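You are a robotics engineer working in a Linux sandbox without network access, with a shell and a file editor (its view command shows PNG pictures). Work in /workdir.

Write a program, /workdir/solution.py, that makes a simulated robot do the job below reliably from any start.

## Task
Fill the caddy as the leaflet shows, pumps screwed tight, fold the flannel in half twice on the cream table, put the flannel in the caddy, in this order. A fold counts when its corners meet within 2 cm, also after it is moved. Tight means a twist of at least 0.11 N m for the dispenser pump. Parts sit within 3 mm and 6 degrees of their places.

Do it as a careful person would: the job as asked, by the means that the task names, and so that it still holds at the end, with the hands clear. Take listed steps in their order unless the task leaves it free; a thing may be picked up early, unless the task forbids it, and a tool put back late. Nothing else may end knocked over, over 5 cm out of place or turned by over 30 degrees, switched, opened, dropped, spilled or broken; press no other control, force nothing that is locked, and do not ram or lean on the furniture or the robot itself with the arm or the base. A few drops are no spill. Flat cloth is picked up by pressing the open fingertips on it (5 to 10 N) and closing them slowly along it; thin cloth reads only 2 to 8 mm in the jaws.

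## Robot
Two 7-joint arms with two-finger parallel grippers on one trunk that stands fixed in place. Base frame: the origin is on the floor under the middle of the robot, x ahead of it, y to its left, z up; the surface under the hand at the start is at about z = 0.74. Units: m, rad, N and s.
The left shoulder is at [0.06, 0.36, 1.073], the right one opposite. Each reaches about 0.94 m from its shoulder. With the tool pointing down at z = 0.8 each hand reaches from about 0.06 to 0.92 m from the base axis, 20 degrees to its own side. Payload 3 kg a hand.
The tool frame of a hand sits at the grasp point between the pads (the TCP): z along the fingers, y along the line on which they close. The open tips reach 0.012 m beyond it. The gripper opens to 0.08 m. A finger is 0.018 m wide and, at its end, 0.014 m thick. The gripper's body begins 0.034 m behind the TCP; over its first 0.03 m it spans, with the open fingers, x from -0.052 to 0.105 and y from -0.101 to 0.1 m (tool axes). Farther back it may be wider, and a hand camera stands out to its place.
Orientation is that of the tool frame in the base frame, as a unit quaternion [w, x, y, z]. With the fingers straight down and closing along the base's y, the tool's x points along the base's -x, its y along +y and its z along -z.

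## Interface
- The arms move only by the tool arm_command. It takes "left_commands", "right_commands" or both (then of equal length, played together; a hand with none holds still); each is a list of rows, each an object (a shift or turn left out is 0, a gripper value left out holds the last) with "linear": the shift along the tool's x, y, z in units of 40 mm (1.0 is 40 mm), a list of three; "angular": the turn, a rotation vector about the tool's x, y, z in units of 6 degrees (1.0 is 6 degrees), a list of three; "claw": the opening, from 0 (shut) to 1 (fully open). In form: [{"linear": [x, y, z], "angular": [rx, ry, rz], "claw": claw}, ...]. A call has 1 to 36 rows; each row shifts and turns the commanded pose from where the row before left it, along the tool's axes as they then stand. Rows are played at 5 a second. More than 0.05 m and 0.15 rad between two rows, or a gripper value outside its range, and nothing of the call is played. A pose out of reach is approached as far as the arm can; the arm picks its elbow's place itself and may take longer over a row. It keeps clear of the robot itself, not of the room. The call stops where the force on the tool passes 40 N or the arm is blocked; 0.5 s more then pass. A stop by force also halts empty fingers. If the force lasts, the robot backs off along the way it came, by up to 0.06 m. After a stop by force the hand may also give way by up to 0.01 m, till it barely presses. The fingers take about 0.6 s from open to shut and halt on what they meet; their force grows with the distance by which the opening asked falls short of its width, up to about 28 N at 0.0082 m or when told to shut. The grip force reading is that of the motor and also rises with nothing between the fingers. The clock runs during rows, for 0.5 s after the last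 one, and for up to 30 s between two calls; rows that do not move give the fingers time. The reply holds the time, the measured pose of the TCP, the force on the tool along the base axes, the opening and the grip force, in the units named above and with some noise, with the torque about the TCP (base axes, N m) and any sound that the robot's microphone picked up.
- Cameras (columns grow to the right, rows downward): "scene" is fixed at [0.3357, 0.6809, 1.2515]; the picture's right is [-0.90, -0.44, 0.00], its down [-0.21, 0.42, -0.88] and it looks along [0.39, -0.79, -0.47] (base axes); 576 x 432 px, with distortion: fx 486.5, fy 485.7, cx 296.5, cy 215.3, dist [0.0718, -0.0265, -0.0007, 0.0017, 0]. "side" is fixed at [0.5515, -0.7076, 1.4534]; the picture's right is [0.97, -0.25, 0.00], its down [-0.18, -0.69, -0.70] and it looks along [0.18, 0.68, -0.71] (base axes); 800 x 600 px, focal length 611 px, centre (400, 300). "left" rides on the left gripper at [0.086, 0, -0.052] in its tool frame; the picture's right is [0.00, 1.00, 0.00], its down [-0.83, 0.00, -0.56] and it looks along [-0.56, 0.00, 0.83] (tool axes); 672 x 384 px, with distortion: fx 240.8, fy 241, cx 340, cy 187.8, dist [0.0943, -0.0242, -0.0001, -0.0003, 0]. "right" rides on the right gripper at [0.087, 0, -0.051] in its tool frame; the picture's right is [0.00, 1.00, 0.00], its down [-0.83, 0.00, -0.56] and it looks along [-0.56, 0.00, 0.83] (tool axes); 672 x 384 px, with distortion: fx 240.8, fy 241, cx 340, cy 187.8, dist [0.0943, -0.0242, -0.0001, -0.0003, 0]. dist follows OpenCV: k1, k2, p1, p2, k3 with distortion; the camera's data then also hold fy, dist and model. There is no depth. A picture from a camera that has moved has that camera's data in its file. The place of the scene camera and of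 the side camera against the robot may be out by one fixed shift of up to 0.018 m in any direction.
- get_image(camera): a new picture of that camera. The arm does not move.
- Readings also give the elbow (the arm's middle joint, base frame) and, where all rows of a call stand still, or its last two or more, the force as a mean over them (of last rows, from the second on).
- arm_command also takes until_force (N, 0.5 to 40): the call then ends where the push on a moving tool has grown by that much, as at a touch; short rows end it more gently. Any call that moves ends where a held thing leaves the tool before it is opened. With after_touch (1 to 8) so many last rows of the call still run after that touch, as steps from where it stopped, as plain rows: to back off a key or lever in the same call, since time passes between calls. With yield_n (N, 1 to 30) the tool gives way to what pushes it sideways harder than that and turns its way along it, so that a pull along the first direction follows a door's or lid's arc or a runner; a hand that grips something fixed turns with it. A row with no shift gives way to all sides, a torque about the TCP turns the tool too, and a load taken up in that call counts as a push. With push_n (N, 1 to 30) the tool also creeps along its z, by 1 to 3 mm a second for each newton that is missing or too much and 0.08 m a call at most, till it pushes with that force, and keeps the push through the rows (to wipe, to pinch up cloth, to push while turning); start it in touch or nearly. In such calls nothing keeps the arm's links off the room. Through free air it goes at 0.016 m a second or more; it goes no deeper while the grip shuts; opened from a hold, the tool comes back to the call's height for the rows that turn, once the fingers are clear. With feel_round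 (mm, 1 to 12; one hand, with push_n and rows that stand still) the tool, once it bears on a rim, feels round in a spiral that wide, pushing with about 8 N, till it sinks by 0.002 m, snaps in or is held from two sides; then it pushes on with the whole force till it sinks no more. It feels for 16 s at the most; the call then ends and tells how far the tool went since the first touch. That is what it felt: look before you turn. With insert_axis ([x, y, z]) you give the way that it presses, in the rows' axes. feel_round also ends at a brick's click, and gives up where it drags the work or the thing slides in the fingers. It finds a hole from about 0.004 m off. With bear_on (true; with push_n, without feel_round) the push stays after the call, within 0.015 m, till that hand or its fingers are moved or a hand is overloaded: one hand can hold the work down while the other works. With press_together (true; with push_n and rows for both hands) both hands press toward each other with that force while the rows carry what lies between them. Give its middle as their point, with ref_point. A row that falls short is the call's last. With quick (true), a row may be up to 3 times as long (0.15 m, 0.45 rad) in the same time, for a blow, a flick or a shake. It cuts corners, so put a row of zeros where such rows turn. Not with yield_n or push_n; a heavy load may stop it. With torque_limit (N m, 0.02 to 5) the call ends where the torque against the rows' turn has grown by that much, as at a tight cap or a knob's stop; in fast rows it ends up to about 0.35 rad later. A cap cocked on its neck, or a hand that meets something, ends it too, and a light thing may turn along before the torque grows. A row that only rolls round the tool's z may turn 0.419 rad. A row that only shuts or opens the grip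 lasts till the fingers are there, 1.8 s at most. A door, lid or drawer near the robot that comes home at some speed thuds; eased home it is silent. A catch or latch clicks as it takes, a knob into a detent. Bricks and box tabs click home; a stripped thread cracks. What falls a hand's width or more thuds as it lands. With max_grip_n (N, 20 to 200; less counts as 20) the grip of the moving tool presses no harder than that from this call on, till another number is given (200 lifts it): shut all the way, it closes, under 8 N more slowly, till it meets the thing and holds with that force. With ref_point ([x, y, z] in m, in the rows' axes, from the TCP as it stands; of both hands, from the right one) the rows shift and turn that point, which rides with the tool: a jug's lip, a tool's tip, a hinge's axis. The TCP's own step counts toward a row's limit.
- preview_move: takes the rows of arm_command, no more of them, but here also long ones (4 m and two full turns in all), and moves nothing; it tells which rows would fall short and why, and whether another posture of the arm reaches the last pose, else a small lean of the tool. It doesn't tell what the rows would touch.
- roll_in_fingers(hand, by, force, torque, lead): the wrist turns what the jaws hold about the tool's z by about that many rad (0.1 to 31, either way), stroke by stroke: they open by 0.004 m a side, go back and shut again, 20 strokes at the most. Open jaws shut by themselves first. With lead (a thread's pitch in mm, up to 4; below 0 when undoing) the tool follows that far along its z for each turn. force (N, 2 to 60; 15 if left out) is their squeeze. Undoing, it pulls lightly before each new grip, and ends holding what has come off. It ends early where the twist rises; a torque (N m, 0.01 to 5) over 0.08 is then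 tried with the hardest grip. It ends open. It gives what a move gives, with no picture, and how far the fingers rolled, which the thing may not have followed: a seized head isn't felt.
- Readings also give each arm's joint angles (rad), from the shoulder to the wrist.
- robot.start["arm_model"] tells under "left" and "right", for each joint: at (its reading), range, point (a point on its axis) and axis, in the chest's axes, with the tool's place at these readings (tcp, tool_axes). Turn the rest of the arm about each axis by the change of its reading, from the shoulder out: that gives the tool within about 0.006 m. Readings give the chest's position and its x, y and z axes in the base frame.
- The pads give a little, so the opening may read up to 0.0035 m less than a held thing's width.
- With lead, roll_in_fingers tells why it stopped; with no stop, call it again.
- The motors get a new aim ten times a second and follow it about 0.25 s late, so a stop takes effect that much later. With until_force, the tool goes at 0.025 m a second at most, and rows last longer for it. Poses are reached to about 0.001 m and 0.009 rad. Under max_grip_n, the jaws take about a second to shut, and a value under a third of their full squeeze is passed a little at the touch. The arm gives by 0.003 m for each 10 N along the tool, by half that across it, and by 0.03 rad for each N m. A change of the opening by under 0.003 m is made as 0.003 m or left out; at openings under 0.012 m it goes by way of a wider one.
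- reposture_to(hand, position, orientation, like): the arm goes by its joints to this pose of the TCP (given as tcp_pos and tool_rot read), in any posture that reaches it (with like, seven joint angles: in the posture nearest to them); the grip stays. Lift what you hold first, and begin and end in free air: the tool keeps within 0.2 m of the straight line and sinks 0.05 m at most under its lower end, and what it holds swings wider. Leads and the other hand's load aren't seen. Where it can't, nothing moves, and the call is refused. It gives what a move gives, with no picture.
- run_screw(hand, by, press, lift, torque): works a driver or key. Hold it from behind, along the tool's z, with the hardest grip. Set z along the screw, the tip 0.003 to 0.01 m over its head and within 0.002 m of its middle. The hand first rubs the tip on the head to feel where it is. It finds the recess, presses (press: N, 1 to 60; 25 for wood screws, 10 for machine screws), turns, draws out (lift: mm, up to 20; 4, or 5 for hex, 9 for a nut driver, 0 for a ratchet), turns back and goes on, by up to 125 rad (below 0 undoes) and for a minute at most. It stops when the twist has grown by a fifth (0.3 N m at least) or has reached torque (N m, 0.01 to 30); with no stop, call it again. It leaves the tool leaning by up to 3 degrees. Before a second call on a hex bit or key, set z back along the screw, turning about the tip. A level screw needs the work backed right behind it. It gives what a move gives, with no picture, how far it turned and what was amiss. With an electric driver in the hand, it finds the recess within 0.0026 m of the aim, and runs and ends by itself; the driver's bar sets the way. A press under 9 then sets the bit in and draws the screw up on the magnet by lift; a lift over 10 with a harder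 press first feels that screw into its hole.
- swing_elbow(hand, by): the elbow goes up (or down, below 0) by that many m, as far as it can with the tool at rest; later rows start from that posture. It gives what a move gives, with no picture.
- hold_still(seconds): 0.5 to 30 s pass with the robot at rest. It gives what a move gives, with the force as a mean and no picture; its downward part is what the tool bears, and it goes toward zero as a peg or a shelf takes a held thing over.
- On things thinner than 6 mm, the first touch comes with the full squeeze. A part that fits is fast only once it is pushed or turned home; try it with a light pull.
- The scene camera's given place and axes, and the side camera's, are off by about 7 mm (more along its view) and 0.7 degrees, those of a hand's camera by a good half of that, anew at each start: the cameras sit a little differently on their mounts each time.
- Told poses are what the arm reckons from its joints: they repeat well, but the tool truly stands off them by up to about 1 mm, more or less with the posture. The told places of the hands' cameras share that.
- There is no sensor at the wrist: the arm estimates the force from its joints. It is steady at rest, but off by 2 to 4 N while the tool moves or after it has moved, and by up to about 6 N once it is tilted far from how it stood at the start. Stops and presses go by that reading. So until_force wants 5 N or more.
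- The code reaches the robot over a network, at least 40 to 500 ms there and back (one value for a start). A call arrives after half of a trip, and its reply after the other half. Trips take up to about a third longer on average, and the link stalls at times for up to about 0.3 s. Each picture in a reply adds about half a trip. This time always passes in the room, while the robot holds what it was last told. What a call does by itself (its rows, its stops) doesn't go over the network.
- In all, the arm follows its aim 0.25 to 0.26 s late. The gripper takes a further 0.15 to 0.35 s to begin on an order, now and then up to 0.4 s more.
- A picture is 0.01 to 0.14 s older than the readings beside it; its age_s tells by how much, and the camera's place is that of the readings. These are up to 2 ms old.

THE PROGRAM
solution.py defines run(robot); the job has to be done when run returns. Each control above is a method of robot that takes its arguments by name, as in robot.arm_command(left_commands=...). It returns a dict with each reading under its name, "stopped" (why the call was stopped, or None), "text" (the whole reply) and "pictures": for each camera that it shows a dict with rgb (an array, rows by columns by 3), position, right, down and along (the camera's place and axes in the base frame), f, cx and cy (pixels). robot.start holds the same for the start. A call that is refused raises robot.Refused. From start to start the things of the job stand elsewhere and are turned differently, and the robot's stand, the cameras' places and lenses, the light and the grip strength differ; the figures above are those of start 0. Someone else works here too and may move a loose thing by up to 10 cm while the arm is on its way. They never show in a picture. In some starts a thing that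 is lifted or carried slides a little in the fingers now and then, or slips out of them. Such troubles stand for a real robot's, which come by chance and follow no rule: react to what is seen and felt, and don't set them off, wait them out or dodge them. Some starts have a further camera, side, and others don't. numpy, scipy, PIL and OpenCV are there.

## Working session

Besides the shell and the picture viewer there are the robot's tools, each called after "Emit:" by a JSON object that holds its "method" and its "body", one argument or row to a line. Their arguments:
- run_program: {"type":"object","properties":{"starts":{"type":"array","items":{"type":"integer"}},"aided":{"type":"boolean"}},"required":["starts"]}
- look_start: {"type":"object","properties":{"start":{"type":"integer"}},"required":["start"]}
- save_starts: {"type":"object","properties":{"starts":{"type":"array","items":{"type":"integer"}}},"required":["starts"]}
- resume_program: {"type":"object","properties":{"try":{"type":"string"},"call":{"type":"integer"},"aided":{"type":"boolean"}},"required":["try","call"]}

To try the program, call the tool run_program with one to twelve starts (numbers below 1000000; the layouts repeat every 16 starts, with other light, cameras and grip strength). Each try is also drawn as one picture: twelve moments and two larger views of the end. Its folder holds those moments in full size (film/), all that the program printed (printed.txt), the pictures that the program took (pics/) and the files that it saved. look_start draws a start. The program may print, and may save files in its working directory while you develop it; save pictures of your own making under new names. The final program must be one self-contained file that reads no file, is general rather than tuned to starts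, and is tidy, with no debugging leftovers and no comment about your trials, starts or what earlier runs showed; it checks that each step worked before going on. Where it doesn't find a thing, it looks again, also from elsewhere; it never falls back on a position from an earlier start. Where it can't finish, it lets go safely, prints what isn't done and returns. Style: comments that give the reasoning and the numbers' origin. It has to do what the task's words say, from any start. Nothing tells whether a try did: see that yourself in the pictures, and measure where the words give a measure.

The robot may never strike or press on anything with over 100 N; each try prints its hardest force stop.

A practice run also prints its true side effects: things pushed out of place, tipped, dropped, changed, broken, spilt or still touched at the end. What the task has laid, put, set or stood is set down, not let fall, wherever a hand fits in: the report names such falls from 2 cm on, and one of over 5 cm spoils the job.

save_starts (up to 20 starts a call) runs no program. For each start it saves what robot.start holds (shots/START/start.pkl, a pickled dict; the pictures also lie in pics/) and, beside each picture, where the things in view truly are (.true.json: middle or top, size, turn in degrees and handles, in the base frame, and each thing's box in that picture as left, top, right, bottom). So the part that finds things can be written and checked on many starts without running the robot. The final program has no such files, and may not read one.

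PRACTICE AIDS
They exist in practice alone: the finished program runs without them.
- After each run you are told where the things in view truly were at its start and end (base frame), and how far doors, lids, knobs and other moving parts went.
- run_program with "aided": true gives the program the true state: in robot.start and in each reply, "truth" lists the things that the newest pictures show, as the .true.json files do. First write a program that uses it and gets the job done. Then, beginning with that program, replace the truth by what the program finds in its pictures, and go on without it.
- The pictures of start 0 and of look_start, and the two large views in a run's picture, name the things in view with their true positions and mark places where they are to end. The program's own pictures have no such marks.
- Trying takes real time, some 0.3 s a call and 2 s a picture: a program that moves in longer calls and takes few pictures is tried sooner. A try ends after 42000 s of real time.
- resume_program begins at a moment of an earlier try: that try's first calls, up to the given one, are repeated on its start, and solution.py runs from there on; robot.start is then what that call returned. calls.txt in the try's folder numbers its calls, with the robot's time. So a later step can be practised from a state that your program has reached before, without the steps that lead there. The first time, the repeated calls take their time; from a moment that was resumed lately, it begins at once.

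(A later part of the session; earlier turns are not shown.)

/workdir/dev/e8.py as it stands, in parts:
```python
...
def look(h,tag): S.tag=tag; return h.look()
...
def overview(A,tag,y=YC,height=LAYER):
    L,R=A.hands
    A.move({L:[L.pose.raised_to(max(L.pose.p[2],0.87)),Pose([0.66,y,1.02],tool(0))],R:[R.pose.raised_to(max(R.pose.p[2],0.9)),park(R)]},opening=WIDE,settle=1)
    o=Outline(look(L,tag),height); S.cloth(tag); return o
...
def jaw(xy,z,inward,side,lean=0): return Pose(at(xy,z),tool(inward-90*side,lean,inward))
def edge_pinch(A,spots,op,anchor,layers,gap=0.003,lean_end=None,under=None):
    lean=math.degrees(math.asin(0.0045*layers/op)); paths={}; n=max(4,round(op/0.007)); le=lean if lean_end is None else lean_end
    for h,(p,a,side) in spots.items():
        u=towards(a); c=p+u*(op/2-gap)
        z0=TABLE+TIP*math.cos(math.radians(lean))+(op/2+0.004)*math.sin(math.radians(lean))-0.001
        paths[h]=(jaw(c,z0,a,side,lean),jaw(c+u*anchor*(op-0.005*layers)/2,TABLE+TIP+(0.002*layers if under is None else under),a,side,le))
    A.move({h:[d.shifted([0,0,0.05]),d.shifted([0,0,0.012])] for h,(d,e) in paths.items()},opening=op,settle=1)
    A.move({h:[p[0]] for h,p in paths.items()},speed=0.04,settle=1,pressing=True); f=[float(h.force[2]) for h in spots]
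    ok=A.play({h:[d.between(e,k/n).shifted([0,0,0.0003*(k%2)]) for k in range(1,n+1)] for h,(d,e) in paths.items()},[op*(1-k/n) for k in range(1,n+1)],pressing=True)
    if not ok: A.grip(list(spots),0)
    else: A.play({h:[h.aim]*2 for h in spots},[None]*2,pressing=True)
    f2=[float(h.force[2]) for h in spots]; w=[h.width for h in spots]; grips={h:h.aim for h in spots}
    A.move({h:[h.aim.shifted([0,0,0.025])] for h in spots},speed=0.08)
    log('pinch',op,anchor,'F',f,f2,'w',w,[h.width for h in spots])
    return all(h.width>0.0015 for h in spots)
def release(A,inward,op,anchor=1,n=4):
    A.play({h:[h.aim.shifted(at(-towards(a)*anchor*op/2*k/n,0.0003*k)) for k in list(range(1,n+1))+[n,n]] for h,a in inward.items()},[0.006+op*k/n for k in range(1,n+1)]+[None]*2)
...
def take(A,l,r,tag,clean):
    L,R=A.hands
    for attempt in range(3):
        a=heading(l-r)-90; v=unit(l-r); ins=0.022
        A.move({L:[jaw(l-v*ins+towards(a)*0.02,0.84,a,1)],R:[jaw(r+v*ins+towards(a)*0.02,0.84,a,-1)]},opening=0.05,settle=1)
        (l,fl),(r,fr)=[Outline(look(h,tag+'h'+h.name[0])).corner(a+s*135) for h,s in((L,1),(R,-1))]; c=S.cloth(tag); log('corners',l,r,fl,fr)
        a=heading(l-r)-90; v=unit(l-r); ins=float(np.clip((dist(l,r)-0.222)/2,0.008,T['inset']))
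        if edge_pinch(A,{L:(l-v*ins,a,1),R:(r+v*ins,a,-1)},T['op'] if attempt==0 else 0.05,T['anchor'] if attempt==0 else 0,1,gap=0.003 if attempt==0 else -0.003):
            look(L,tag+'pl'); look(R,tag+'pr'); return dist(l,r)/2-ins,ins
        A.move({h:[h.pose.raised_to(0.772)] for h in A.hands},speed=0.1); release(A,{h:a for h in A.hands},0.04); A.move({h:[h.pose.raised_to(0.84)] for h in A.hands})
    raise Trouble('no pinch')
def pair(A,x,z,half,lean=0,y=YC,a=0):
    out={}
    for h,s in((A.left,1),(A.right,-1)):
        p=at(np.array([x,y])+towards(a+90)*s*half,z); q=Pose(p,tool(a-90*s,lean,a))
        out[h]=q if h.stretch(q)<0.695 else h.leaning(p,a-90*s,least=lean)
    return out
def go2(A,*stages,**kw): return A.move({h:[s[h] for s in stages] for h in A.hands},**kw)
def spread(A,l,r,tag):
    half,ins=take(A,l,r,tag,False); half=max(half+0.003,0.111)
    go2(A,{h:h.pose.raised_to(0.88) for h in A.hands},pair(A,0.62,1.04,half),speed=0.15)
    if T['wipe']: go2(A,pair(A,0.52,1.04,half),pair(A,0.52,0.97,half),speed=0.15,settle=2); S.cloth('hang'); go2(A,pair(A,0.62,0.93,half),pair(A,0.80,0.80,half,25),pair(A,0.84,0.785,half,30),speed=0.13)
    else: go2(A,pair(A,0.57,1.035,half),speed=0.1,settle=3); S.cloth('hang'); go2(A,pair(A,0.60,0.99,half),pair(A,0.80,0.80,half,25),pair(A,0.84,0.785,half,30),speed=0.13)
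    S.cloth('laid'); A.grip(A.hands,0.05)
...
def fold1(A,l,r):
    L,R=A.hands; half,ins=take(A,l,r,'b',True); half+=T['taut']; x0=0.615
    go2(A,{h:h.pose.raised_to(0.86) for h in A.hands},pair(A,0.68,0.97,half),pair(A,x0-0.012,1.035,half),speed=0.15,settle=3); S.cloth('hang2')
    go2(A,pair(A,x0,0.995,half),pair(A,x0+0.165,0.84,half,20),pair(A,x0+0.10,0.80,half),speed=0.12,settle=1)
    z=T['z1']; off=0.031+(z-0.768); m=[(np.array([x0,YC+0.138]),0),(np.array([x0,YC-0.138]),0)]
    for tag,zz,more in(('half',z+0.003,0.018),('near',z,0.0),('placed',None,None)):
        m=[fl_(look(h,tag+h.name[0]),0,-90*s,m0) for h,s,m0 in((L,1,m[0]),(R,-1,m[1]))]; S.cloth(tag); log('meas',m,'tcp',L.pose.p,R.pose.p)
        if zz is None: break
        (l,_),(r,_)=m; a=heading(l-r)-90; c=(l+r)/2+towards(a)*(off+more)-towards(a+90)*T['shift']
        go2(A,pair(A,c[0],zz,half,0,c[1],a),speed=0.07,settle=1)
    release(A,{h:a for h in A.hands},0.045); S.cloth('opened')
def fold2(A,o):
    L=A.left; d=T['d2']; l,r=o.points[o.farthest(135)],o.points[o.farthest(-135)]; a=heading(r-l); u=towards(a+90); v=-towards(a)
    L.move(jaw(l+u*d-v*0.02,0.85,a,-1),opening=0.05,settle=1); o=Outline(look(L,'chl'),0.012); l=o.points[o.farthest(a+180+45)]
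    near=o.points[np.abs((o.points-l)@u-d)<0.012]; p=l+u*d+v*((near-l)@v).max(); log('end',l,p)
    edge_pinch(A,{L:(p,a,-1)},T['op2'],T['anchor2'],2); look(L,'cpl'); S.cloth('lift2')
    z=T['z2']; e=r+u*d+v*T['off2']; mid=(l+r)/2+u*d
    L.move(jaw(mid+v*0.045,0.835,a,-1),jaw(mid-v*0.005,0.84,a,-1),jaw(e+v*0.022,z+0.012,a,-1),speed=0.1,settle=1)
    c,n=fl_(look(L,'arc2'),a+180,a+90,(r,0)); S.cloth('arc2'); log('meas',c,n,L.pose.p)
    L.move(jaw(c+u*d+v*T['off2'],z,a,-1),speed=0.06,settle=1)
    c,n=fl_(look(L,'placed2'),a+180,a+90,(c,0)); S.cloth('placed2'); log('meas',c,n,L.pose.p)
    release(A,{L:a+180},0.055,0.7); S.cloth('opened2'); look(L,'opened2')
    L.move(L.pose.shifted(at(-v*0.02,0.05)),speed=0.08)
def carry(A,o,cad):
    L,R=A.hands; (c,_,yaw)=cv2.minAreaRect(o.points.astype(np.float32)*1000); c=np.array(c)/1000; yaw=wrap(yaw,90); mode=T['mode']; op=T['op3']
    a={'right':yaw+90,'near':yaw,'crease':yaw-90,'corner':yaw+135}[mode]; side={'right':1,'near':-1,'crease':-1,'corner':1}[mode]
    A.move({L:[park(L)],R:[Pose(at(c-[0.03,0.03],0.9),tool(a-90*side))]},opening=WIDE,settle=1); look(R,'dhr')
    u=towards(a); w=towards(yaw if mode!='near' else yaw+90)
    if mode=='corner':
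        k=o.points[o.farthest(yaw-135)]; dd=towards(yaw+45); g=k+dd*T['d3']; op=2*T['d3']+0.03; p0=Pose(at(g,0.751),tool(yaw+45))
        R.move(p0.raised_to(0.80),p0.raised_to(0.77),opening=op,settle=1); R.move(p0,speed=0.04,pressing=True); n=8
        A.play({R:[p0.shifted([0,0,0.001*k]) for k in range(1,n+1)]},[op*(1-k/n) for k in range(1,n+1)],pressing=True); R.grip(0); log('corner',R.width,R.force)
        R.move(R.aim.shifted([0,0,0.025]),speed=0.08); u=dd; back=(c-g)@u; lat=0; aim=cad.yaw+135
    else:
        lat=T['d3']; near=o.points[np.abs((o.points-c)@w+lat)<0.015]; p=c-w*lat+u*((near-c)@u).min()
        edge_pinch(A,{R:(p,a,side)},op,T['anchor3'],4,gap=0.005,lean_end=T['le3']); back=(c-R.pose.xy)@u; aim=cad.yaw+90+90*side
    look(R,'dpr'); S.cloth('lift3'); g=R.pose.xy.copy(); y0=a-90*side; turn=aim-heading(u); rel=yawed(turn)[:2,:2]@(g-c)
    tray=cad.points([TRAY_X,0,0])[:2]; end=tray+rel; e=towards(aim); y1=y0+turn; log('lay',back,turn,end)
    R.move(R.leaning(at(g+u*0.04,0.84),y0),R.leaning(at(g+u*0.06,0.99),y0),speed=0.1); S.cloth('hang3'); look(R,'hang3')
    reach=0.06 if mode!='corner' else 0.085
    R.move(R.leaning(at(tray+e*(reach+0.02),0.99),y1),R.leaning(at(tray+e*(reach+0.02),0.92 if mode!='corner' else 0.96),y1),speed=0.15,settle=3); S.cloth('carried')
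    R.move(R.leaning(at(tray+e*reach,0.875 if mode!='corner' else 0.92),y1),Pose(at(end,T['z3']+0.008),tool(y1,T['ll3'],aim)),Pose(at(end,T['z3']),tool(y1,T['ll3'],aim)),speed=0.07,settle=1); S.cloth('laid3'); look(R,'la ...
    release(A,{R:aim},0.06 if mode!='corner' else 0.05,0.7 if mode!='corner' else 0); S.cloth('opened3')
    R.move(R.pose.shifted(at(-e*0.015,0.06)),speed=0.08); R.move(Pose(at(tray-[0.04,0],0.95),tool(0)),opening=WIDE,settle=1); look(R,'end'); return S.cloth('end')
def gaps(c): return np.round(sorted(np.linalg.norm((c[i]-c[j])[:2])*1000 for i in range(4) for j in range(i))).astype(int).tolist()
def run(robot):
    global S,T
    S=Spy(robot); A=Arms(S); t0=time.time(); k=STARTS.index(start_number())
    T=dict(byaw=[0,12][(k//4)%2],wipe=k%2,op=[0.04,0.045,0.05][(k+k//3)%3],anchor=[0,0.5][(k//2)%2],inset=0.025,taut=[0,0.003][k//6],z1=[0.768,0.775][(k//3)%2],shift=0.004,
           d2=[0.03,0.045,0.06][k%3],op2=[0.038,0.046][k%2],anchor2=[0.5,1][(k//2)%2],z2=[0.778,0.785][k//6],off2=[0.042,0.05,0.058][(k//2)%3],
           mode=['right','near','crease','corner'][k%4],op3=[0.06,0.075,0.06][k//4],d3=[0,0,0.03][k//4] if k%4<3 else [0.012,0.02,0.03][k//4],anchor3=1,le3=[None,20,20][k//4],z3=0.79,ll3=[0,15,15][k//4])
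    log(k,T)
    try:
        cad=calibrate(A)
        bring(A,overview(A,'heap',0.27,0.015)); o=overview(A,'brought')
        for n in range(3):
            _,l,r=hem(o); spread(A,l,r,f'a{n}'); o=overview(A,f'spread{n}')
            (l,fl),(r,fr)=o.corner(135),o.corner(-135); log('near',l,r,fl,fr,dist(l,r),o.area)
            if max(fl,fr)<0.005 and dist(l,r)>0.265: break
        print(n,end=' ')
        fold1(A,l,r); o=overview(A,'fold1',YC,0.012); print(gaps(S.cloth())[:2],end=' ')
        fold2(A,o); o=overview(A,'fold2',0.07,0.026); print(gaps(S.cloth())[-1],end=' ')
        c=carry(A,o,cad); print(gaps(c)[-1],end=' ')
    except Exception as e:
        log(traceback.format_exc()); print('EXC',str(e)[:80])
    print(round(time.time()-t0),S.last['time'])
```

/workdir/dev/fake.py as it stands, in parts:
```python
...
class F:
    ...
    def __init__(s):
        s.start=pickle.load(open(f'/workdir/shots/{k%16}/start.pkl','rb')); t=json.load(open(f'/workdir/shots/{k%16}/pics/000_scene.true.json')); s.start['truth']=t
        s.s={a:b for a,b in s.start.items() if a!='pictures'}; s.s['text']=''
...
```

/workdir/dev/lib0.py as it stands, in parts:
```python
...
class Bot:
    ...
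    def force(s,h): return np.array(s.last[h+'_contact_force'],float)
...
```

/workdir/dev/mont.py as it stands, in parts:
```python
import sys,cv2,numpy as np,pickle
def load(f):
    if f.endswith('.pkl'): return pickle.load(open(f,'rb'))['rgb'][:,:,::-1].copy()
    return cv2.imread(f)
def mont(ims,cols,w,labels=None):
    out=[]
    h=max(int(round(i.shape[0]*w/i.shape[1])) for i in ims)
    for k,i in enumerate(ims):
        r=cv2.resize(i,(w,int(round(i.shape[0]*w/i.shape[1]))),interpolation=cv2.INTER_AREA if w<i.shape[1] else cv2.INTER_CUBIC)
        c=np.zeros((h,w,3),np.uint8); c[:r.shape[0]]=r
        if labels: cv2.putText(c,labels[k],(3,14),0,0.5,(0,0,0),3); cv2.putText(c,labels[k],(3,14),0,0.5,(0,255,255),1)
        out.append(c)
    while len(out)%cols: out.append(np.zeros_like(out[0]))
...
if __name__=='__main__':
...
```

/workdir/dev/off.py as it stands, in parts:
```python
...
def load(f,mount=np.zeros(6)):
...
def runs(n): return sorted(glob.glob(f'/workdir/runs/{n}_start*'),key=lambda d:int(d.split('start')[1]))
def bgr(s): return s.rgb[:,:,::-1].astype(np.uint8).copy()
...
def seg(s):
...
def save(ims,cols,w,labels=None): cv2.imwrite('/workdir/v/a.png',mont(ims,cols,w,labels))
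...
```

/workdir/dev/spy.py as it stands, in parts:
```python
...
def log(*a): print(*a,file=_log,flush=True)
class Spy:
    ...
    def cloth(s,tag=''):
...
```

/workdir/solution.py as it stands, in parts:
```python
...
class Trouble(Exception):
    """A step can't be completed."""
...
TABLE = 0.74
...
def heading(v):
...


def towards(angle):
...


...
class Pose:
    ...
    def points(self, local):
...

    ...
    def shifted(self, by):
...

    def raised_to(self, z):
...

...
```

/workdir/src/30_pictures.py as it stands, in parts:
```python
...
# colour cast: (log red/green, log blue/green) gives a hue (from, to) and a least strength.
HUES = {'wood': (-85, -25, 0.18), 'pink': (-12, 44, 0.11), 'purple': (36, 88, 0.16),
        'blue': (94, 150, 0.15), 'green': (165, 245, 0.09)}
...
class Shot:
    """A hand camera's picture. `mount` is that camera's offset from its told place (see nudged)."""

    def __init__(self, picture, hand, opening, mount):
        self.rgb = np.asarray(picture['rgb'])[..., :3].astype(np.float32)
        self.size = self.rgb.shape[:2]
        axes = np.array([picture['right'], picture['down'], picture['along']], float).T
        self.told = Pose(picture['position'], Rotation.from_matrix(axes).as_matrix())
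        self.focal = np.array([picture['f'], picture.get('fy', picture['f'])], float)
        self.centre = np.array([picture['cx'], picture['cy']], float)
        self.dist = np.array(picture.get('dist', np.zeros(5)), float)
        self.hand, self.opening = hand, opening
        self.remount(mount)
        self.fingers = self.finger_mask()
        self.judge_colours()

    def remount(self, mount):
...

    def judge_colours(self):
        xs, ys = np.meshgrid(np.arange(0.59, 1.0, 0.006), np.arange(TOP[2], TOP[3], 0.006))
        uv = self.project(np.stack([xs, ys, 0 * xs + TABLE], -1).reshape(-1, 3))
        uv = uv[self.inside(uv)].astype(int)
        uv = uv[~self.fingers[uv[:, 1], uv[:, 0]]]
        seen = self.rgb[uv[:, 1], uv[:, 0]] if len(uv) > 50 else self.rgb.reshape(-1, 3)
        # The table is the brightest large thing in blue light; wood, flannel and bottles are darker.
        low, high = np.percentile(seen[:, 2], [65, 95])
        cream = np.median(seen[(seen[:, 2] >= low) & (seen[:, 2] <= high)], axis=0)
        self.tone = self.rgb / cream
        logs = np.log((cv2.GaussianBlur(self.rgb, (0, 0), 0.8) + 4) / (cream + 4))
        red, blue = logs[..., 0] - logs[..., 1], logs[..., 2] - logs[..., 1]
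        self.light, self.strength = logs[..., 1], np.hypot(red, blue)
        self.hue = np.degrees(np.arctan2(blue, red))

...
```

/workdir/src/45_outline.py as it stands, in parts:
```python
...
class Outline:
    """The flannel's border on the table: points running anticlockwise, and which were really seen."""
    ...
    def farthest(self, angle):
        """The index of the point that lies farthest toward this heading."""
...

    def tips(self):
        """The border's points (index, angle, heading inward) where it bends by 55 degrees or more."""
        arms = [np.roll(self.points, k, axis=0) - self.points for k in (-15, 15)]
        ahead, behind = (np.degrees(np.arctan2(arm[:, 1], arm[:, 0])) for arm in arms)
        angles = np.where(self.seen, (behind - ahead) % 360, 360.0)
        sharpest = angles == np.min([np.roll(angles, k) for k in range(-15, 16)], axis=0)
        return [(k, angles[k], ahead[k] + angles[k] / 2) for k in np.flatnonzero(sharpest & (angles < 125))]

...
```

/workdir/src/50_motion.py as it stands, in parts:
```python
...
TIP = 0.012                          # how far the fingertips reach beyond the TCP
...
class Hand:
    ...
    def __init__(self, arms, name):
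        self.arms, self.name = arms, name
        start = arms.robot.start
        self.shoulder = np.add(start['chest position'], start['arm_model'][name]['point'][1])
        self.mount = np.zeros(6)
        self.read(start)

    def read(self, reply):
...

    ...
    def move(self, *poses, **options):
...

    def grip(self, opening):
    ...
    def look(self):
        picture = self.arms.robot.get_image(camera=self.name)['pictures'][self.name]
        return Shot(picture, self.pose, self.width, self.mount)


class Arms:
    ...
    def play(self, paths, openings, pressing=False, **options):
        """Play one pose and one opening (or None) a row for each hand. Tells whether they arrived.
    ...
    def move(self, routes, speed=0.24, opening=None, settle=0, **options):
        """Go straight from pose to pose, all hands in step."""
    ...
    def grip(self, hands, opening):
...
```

View /workdir/v/a.png

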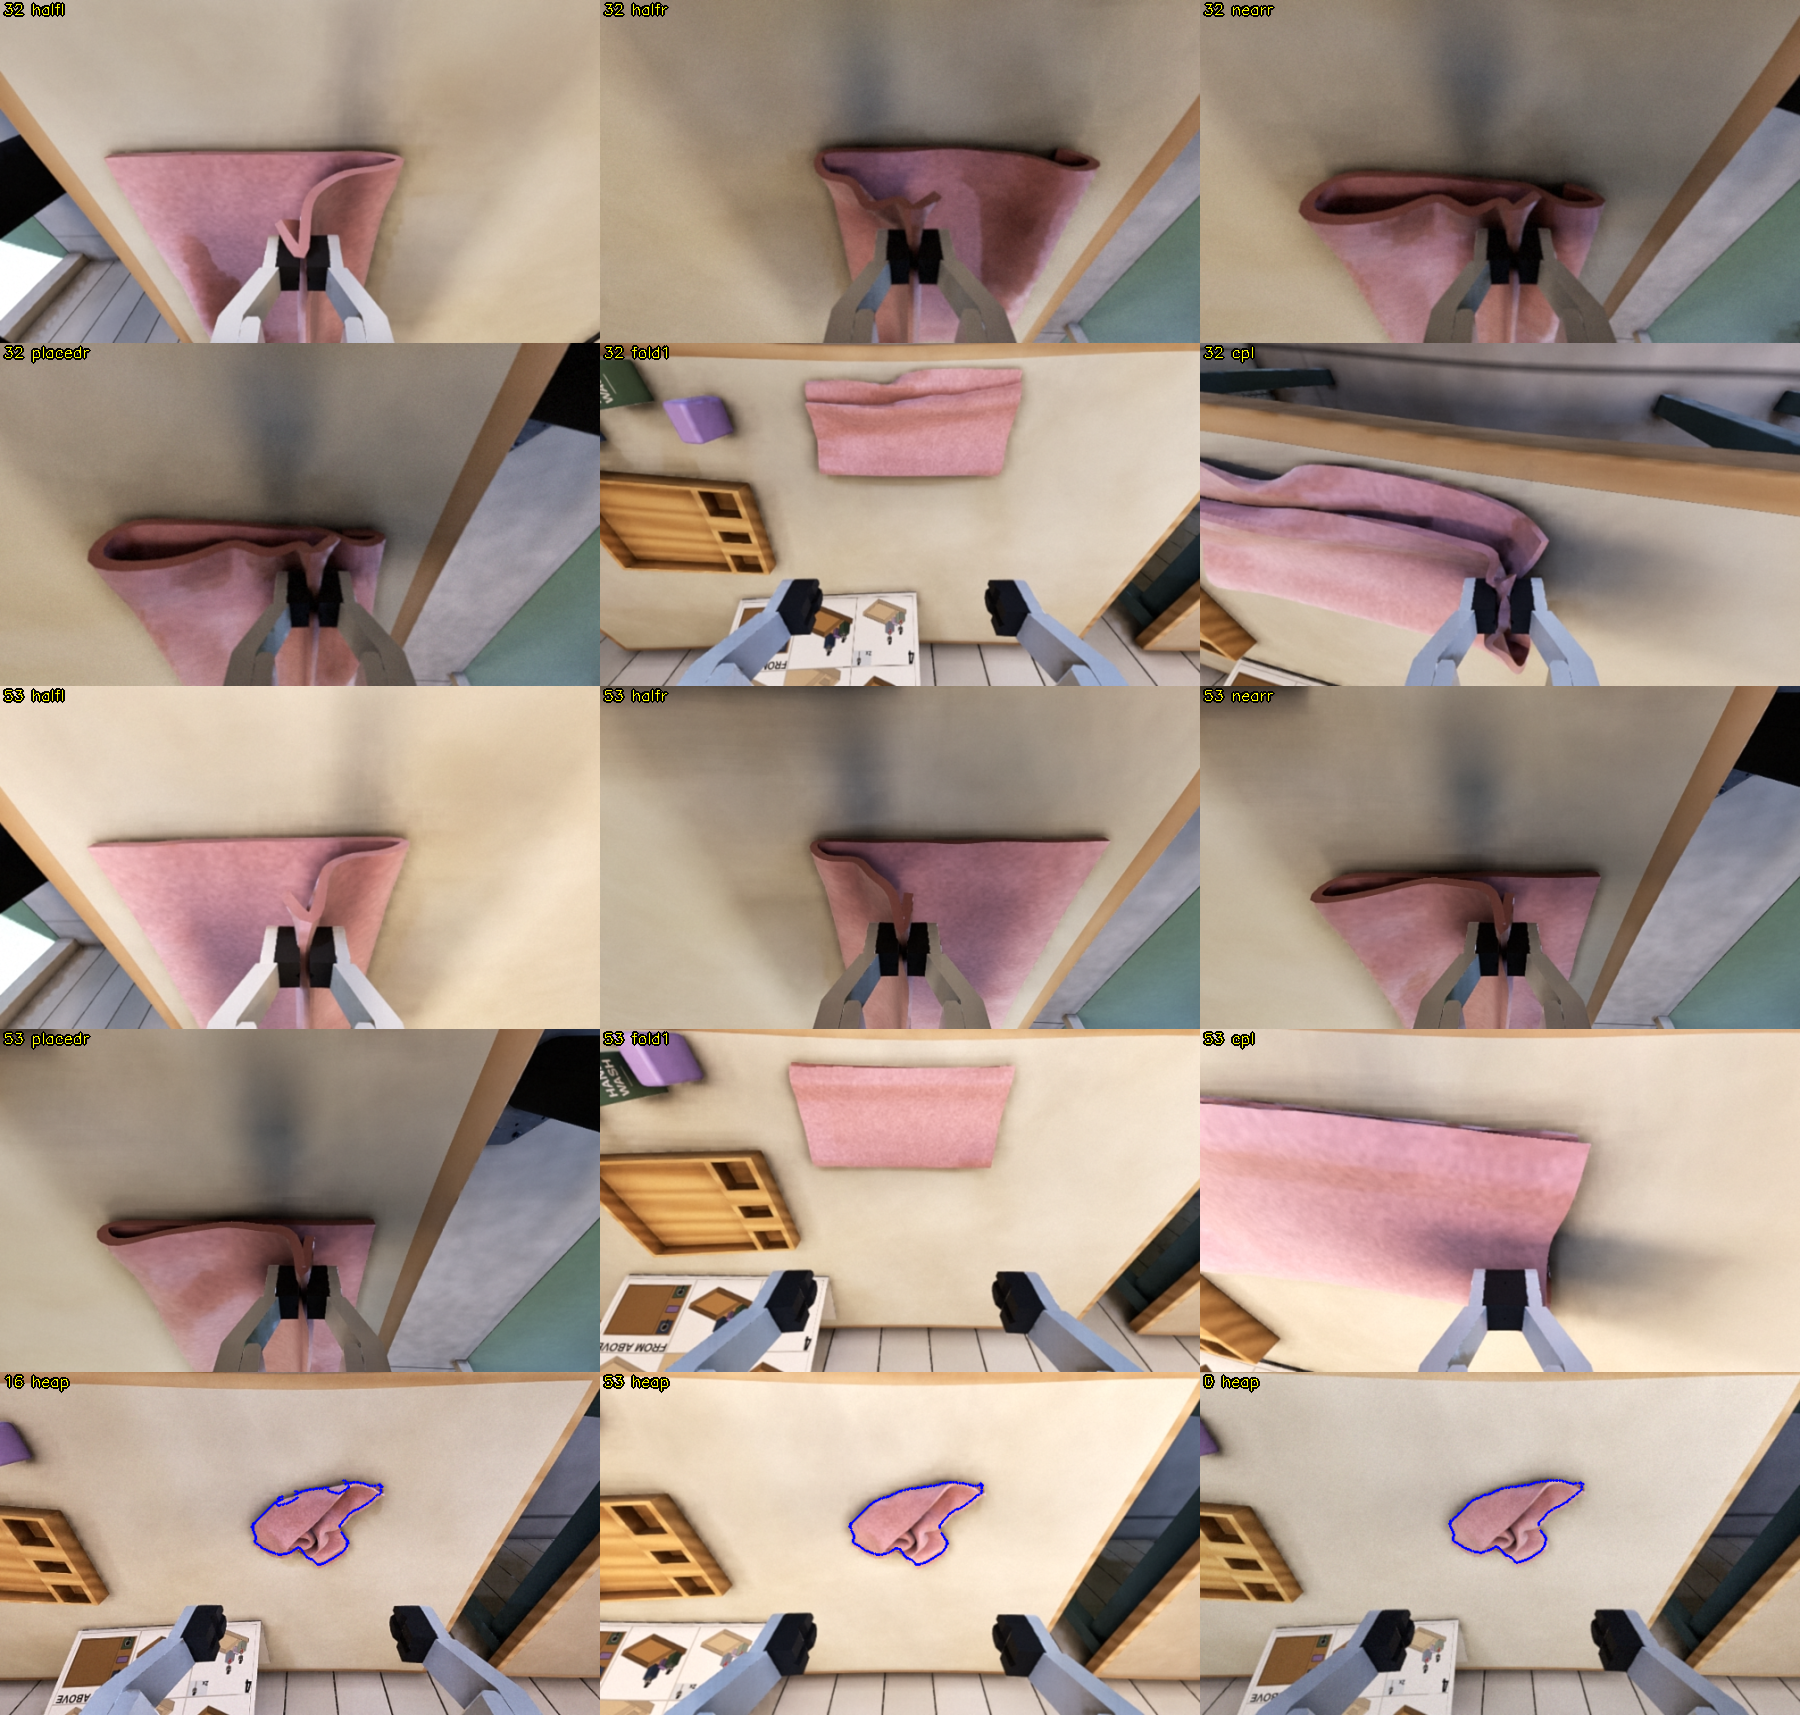

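```bash
cd /workdir && python3 - <<'E'
exec(open('dev/off.py').read())
ims=[];lab=[]
def rb(s):
    h=np.radians(s.hue); return s.strength*np.cos(h),s.strength*np.sin(h)
for f in ['009_start16/shot_heap','009_start53/shot_heap','009_start53/shot_cpl','009_start32/shot_halfl','009_start21/shot_spread0','009_start52/shot_bhl']:
    s=load('runs/'+f+'.pkl'); r,b=rb(s)
    ims+= [bgr(s),cv2.applyColorMap(np.clip(r/0.3*128+64,0,255).astype(np.uint8),cv2.COLORMAP_TURBO),seg(s)]; lab+=[f,'red','seg']
    if 'start16' in f:
        for v,u in[(132,322),(128,330),(135,340),(125,365),(160,320),(110,330)]: print(u,v,s.rgb[v,u],r[v,u].round(3),b[v,u].round(3),s.light[v,u].round(2))
save(ims,3,500,lab)
E
```

```text
322 132 [170. 152. 140.] 0.024 0.006 -0.26
330 128 [166. 146. 133.] 0.028 -0.012 -0.27
340 135 [174. 126. 142.] 0.219 0.193 -0.47
365 125 [117. 101.  92.] 0.062 -0.007 -0.66
320 160 [190. 123. 131.] 0.325 0.137 -0.46
330 110 [206. 190. 179.] -0.01 0.028 -0.03
```

View /workdir/v/a.png

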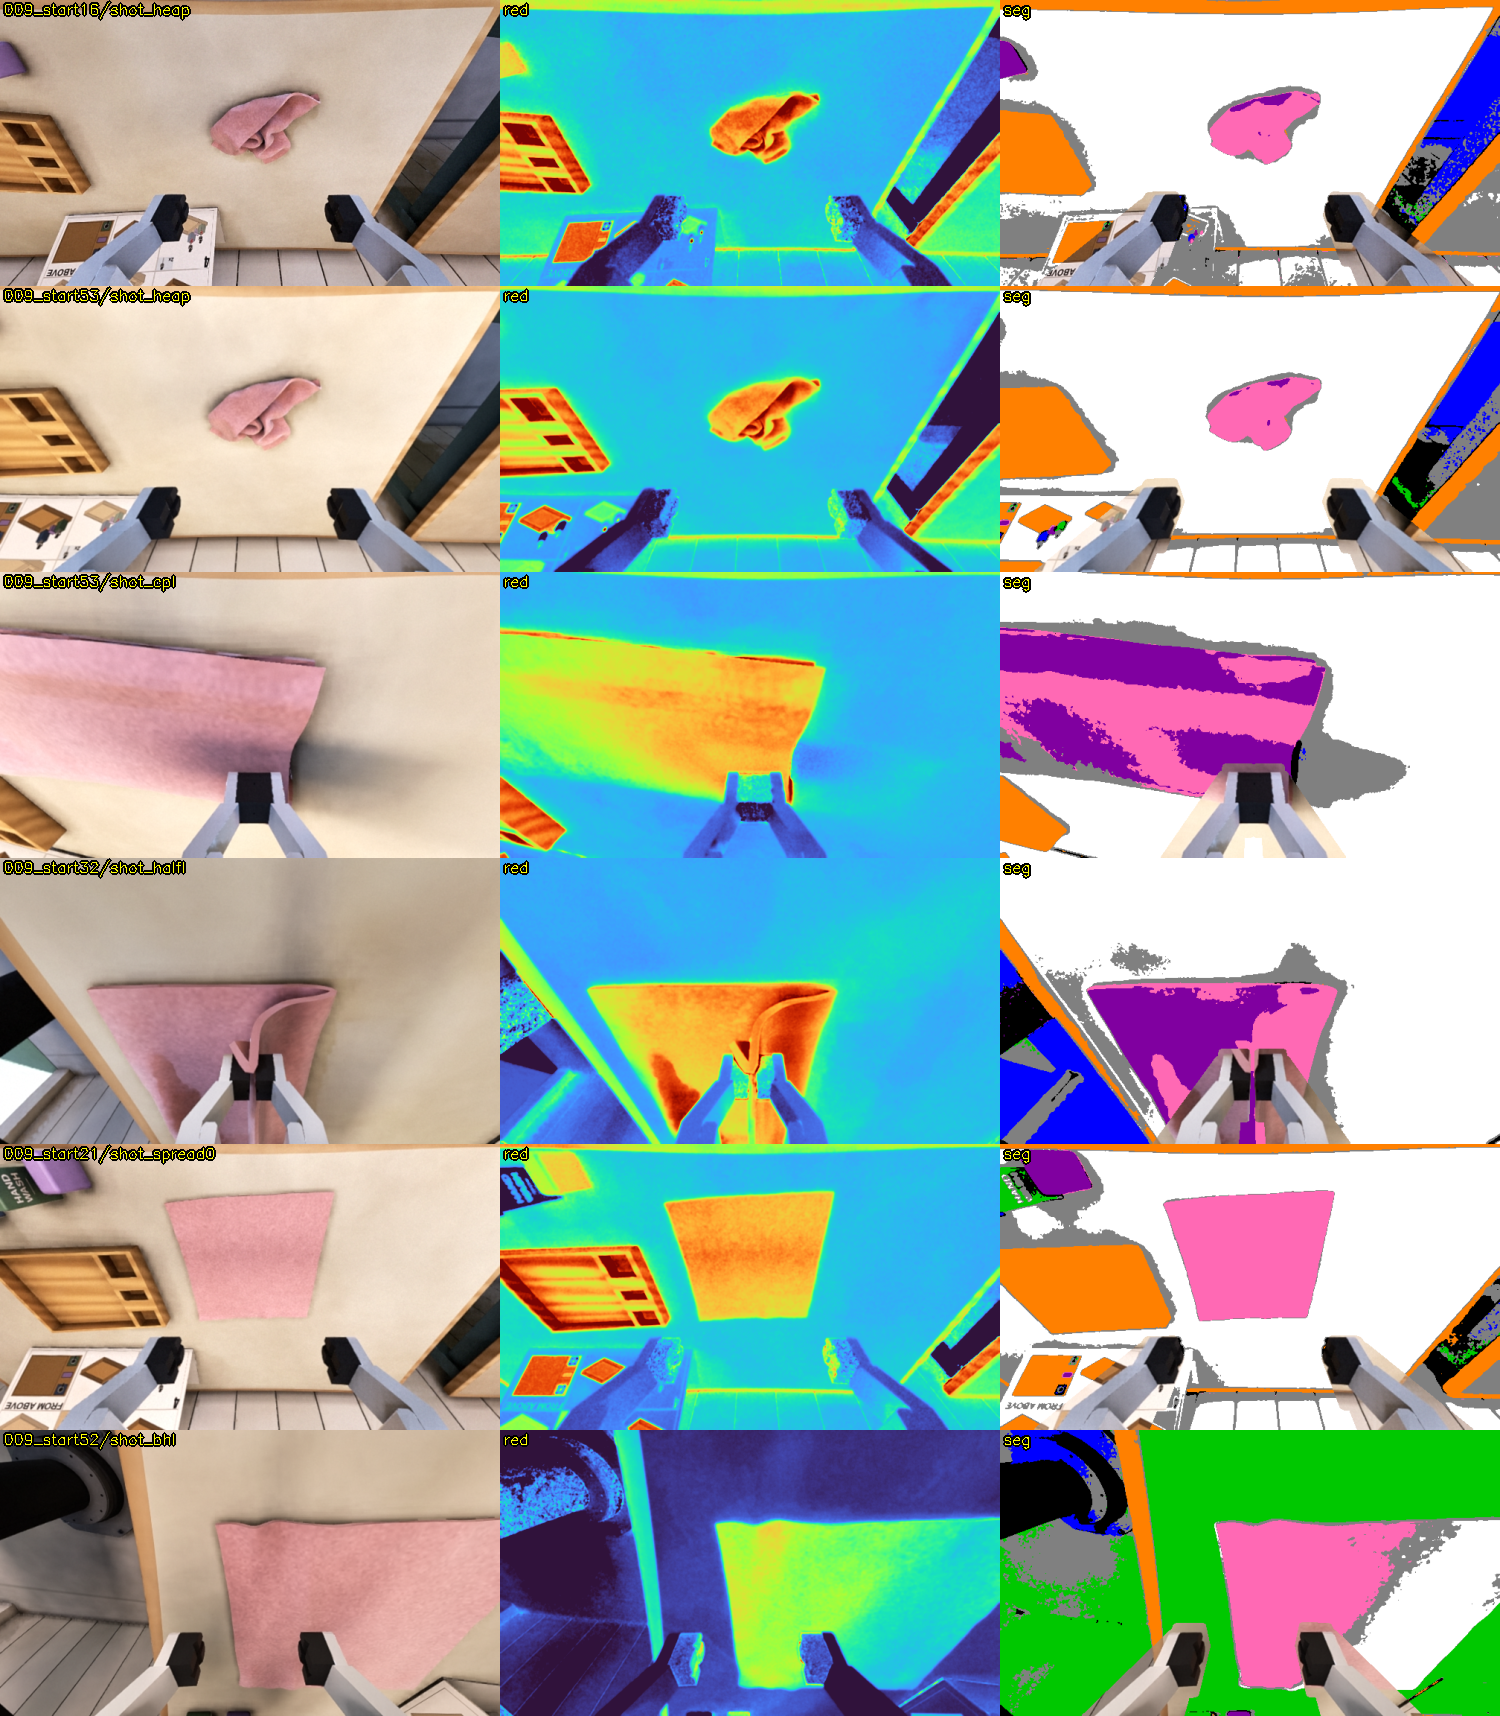

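```bash
cd /workdir && python3 - <<'E'
s=open('src/30_pictures.py').read()
s=s.replace("""        # The table is the brightest large thing in blue light; wood, flannel and bottles are darker.
        low, high = np.percentile(seen[:, 2], [65, 95])
        cream = np.median(seen[(seen[:, 2] >= low) & (seen[:, 2] <= high)], axis=0)
""","""        # In this mix the table is lighter than bottles, wood and even the sheen of the flannel.
        mix = seen @ [-0.5, 1.0, 0.0]
        low, high = np.percentile(mix, [75, 97])
        cream = np.median(seen[(mix >= low) & (mix <= high)], axis=0)
""").replace("'pink': (-12, 44, 0.11)","'pink': (-12, 70, 0.11)")
open('src/30_pictures.py','w').write(s)
E
python3 - <<'E'
exec(open('dev/off.py').read())
bad=[];n=0
for d in runs('009')+runs('007')+runs('008'):
    C={}
    for f in glob.glob(d+'/shot_*.pkl'):
        try: s=load(f)
        except Exception as e: continue
        c=(s.rgb.sum((0,1))/s.tone.sum((0,1))); C.setdefault(s.raw['cam'],[]).append((f,np.log(c[[0,2]]/c[1]))); n+=1
    for cam,l in C.items():
        m=np.median([x for _,x in l],0)
        bad+=[(round(float(np.linalg.norm(x-m)),3),f[14:],(x-m).round(2)) for f,x in l]
bad.sort(key=lambda t:-t[0]); print(n); [print(b) for b in bad[:14]]
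ims=[];lab=[]
for _,f,_ in bad[:6]:
    s=load('runs/'+f); ims+=[bgr(s),seg(s)]; lab+=[f,'']
save(ims,4,420,lab)
E
```

```text
639
(0.257, '007_start5/shot_h_s.pkl', array([-0.25,  0.07], dtype=float32))
(0.119, '008_start4/shot_bpr.pkl', array([0.09, 0.08], dtype=float32))
(0.102, '008_start0/shot_bpr.pkl', array([0.09, 0.05], dtype=float32))
(0.072, '009_start21/shot_004.pkl', array([ 0.05, -0.05], dtype=float32))
(0.072, '007_start9/shot_s3.pkl', array([ 0.03, -0.06], dtype=float32))
(0.07, '007_start5/shot_u_r.pkl', array([ 0.04, -0.06], dtype=float32))
(0.065, '009_start37/shot_004.pkl', array([ 0.03, -0.06], dtype=float32))
(0.064, '007_start1/shot_near_l.pkl', array([ 0.03, -0.06], dtype=float32))
(0.064, '007_start5/shot_p_l.pkl', array([ 0.02, -0.06], dtype=float32))
(0.062, '007_start5/shot_s5.pkl', array([ 0.02, -0.06], dtype=float32))
(0.061, '008_start5/shot_brought.pkl', array([-0.02,  0.06], dtype=float32))
(0.06, '007_start5/shot_s3.pkl', array([ 0.03, -0.05], dtype=float32))
(0.059, '007_start1/shot_s3.pkl', array([ 0.03, -0.05], dtype=float32))
(0.058, '009_start5/shot_heap.pkl', array([-0.02,  0.06], dtype=float32))
```

View /workdir/v/a.png

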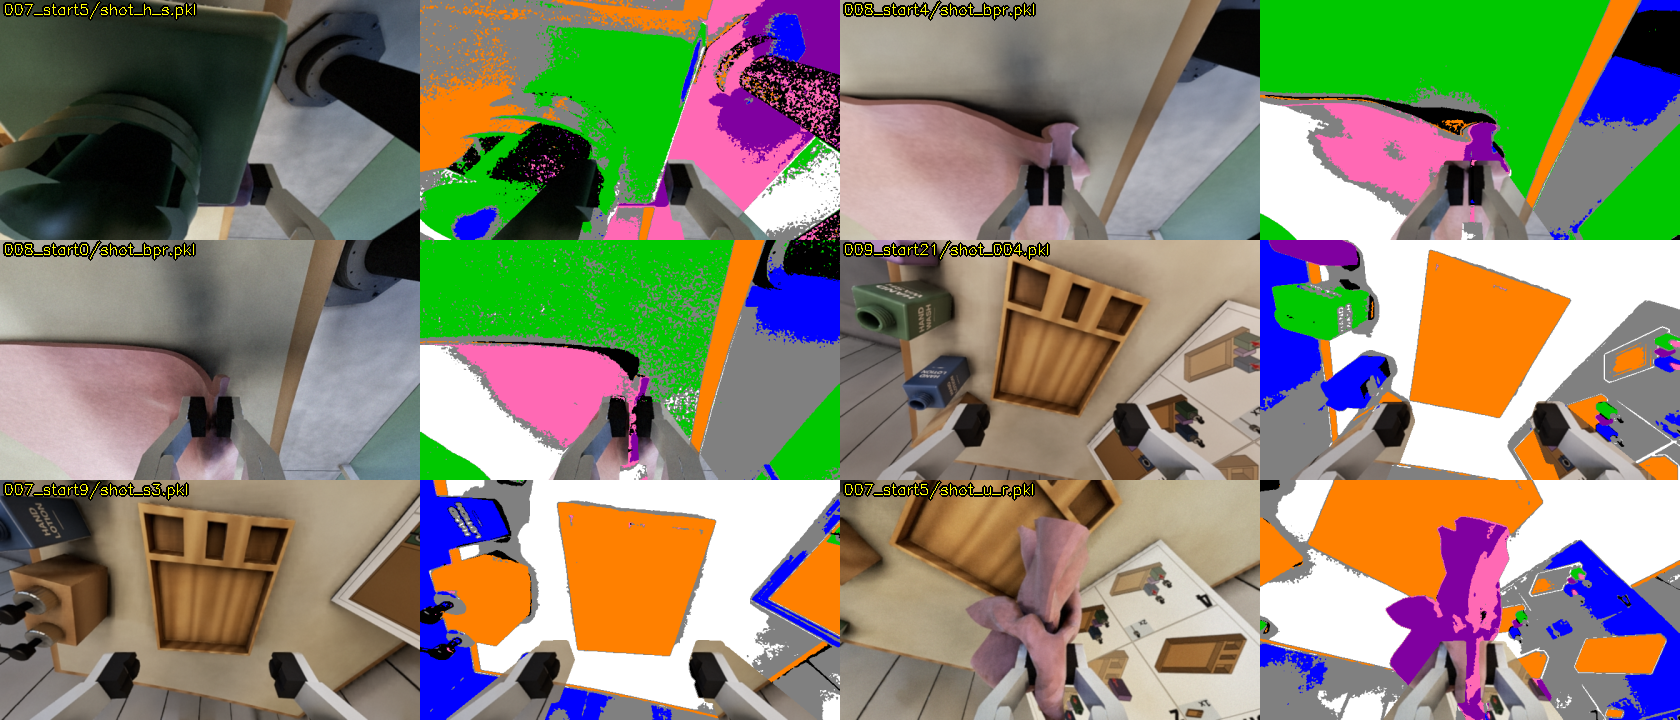

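```bash
cd /workdir && python3 - <<'E'
s=open('src/30_pictures.py').read()
s=s.replace("def __init__(self, picture, hand, opening, mount):","def __init__(self, picture, hand, opening, mount, cream=None):")
s=s.replace("        self.judge_colours()\n","        self.judge_colours(cream)\n").replace("def judge_colours(self):","def judge_colours(self, earlier):")
s=s.replace("""        # In this mix the table""","""        if earlier is not None:
            # A camera keeps its colour cast, so an earlier picture tells which tints can be table.
            like = np.ptp(np.log((seen + 4) / (earlier + 4)), axis=1) < 0.11
            seen = seen[like] if like.sum() > 30 else seen
        # In this mix the table""")
s=s.replace("        cream = np.median(seen[(mix","        self.cream = cream = np.median(seen[(mix")
open('src/30_pictures.py','w').write(s)
s=open('src/50_motion.py').read()
s=s.replace("        self.mount = np.zeros(6)\n","        self.mount, self.cream = np.zeros(6), None\n")
s=s.replace("        return Shot(picture, self.pose, self.width, self.mount)\n","""        shot = Shot(picture, self.pose, self.width, self.mount, self.cream)
        self.cream = shot.cream if self.cream is None else self.cream
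        return shot
""")
open('src/50_motion.py','w').write(s)
s=open('src/45_outline.py').read()
s=s.replace("""        return [(k, angles[k], ahead[k] + angles[k] / 2) for k in np.flatnonzero(sharpest & (angles < 125))]""","""        found = np.flatnonzero(sharpest & (angles > 35) & (angles < 125))
        return [(k, angles[k], ahead[k] + angles[k] / 2) for k in found]""")
open('src/45_outline.py','w').write(s)
s=open('dev/e8.py').read()
a=s.index("def edge_pinch"); b=s.index("def release")
s=s[:a]+'''def edge_pinch(A,spots,op,anchor,layers,delta,gap=0.009,tag=None):
    sink=0.002+0.001*layers; end=0.0045*layers; n=math.ceil((op-end)/0.006)
    def stance(p,a,side,w):
        lean=min(math.asin(delta/(w+0.014)),math.radians(20)); s,c=math.sin(lean),math.cos(lean)
        along=op-gap-(1-anchor)*(op-w)/2-c*w/2-TIP*s
        return jaw(p+towards(a)*along,TABLE+s*(w/2+0.014)+TIP*c-sink,a,side,math.degrees(lean))
    ws=np.linspace(op,end,n+1); paths={h:[stance(*spot,w) for w in ws] for h,spot in spots.items()}
    A.move({h:[p[0].shifted([0,0,0.05]),p[0].shifted([0,0,0.012])] for h,p in paths.items()},opening=op,settle=1)
    A.move({h:[p[0]] for h,p in paths.items()},speed=0.04,settle=1,pressing=True); f=[(float(h.force[2]),round(1000*float(h.pose.p[2]-paths[h][0].p[2]-sink),1)) for h in spots]
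    if tag:
        for h in spots: look(h,tag+'d'+h.name[0])
    paths={h:[p[0].shifted([0,0,0.0002])]+p[1:] for h,p in paths.items()}
    ok=A.play(paths,list(ws[1:])+[0.0],pressing=True)
    if not ok: A.grip(list(spots),0)
    else: A.play({h:[h.aim]*2 for h in spots},[None]*2,pressing=True)
    f2=[float(h.force[2]) for h in spots]; w=[h.width for h in spots]
    if tag:
        for h in spots: look(h,tag+'s'+h.name[0])
    A.move({h:[h.aim.shifted([0,0,0.025])] for h in spots},speed=0.08)
    log('pinch',layers,op,anchor,delta,'F',f,f2,'w',w,[h.width for h in spots])
    return all(h.width>0.0015*layers for h in spots)
'''+s[b:]
s=s.replace("""T['op'] if attempt==0 else 0.05,T['anchor'] if attempt==0 else 0,1,gap=0.003 if attempt==0 else -0.003):""","""T['op'],T['anchor'],1,T['delta'],tag=tag+str(attempt) if clean else None):""")
s=s.replace("if T['wipe']: go2","if True: go2")
s=s.replace("""    go2(A,{h:h.pose.raised_to(0.86) for h in A.hands},pair(A,0.68,0.97,half),pair(A,x0-0.012,1.035,half),speed=0.15,settle=3); S.cloth('hang2')
    go2(A,pair(A,x0,0.995,half),pair(A,x0+0.165,0.84,half,20),pair(A,x0+0.10,0.80,half),speed=0.12,settle=1)
    z=T['z1']; off=0.031+(z-0.768);""","""    go2(A,{h:h.pose.raised_to(0.86) for h in A.hands},pair(A,0.64,1.04,half),pair(A,0.52,1.04,half),pair(A,0.52,0.97,half),speed=0.15,settle=2); S.cloth('hang2')
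    go2(A,pair(A,0.62,0.93,half),pair(A,T['xl'],0.84,half,20),pair(A,x0+0.10,0.80,half),speed=0.12,settle=1)
    z=T['z1']; off=T['op']-0.009-0.011;""")
a=s.index("def fold2"); b=s.index("    z=T['z2']")
s=s[:a]+'''def fold2(A,o):
    L=A.left; d=T['d2']; l,r=o.points[o.farthest(135)],o.points[o.farthest(-135)]; a=heading(r-l); u=towards(a+90); v=-towards(a)
    for attempt in range(3):
        L.move(jaw(l+u*d-v*0.02,0.85,a,-1),opening=0.05,settle=1); o=Outline(look(L,'chl'),0.012); l=o.points[o.farthest(a+180+45)]
        near=o.points[np.abs((o.points-l)@u-d)<0.012]; p=l+u*d+v*((near-l)@v).max(); log('end',l,p)
        ok=edge_pinch(A,{L:(p,a,-1)},T['op2'],T['anchor2'],2,T['delta2'],tag='c%d'%attempt); look(L,'cpl'); S.cloth('lift2')
        if ok: break
        L.grip(0.05)
    else: raise Trouble('no pinch 2')
'''+s[b:]
s=s.replace("edge_pinch(A,{R:(p,a,side)},op,T['anchor3'],4,gap=0.005,lean_end=T['le3']);","edge_pinch(A,{R:(p,a,side)},op,T['anchor3'],4,T['delta3'],gap=0.011,tag='d');")
a=s.index("    T=dict("); b=s.index("    log(k,T)")
s=s[:a]+'''    T=dict(byaw=6,op=[0.05,0.056][k%2],anchor=[0.5,1][(k//2)%2],delta=[0.0028,0.0035,0.0042][k//4],inset=0.025,taut=0.003,z1=0.775,shift=0.004,xl=[0.80,0.815][k//6],
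           d2=[0.035,0.05,0.068][k%3],op2=[0.048,0.058][k%2],anchor2=[0.5,1][(k//2)%2],delta2=[0.005,0.0075][(k//3)%2],z2=0.785,
           mode=['right','near','crease','corner'][k%4],op3=[0.06,0.076,0.06][k//4],d3=[0,0,0.03][k//4] if k%4<3 else [0.012,0.02,0.03][k//4],anchor3=1,delta3=[0.011,0.016,0.016][k//4],z3=0.79,ll3=[0,15,15][k//4])
    T['off2']=T['op2']-0.009+[0,0.008][k//6]
'''+s[b:]
s=s.replace("        fold2(A,o); o=overview(A,'fold2',0.07,0.026); print(gaps(S.cloth())[-1],end=' ')\n","        fold2(A,o); o=overview(A,'fold2',0.07,0.026); print(gaps(S.cloth())[-1],end=' ')\n        if gaps(S.cloth())[-1]>60: raise Trouble('bad fold')\n")
s=s.replace("BATCH=9","BATCH=10")
open('dev/e9.py','w').write(s)
E
cat src/[0-5]*.py dev/spy.py dev/e9.py > solution.py; for k in 0 4 5 53; do SRC=009_start53 python3 dev/fake.py $k; tail -2 /tmp/fake_start$k/log.txt | cut -c1-200; grep pinch /tmp/fake_start$k/log.txt; done; sed -i 's/^        if gaps(S.cloth())\[-1\]>60/        if 0 and gaps(S.cloth())[-1]>60/' solution.py;  SRC=009_start53 python3 dev/fake.py 0; cat src/[0-5]*.py dev/spy.py dev/e9.py > solution.py
```

```text
0 [48, 90] 246 EXC bad fold
2 118.00000000000001
Trouble: bad fold

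pinch 1 0.05 0.5 0.0028 F [(0.0, -3.0), (0.0, -3.0)] [0.0, 0.0] w [0.004, 0.004] [0.004, 0.004]
pinch 1 0.05 0.5 0.0028 F [(0.0, -3.0), (0.0, -3.0)] [0.0, 0.0] w [0.004, 0.004] [0.004, 0.004]
pinch 2 0.048 0.5 0.005 F [(0.0, -4.0)] [0.0] w [0.004] [0.004]
FAR right [0.682 0.32  0.763] 0.843
FAR right [0.682 0.32  0.751] 0.845
FAR right [0.687 0.31  0.751] 0.849
FAR right [0.686 0.31  0.751] 0.849
FAR right [0.686 0.31  0.776] 0.846
EXC cannot unpack non-iterable NoneType object
2 97.0
TypeError: cannot unpack non-iterable NoneType object

pinch 1 0.056 0.5 0.0028 F [(0.0, -3.0), (0.0, -3.0)] [0.0, 0.0] w [0.004, 0.004] [0.004, 0.004]
pinch 1 0.056 0.5 0.0028 F [(0.0, -3.0), (0.0, -3.0)] [0.0, 0.0] w [0.004, 0.004] [0.004, 0.004]
EXC cannot unpack non-iterable NoneType object
2 68.4
TypeError: cannot unpack non-iterable NoneType object

pinch 1 0.05 1 0.0028 F [(0.0, -3.0), (0.0, -3.0)] [0.0, 0.0] w [0.004, 0.004] [0.004, 0.004]
EXC cannot unpack non-iterable NoneType object
2 68.60000000000001
TypeError: cannot unpack non-iterable NoneType object

pinch 1 0.056 1 0.0042 F [(0.0, -3.0), (0.0, -3.0)] [0.0, 0.0] w [0.004, 0.004] [0.004, 0.004]
0 [48, 90] 246 246 2 146.60000000000002
```

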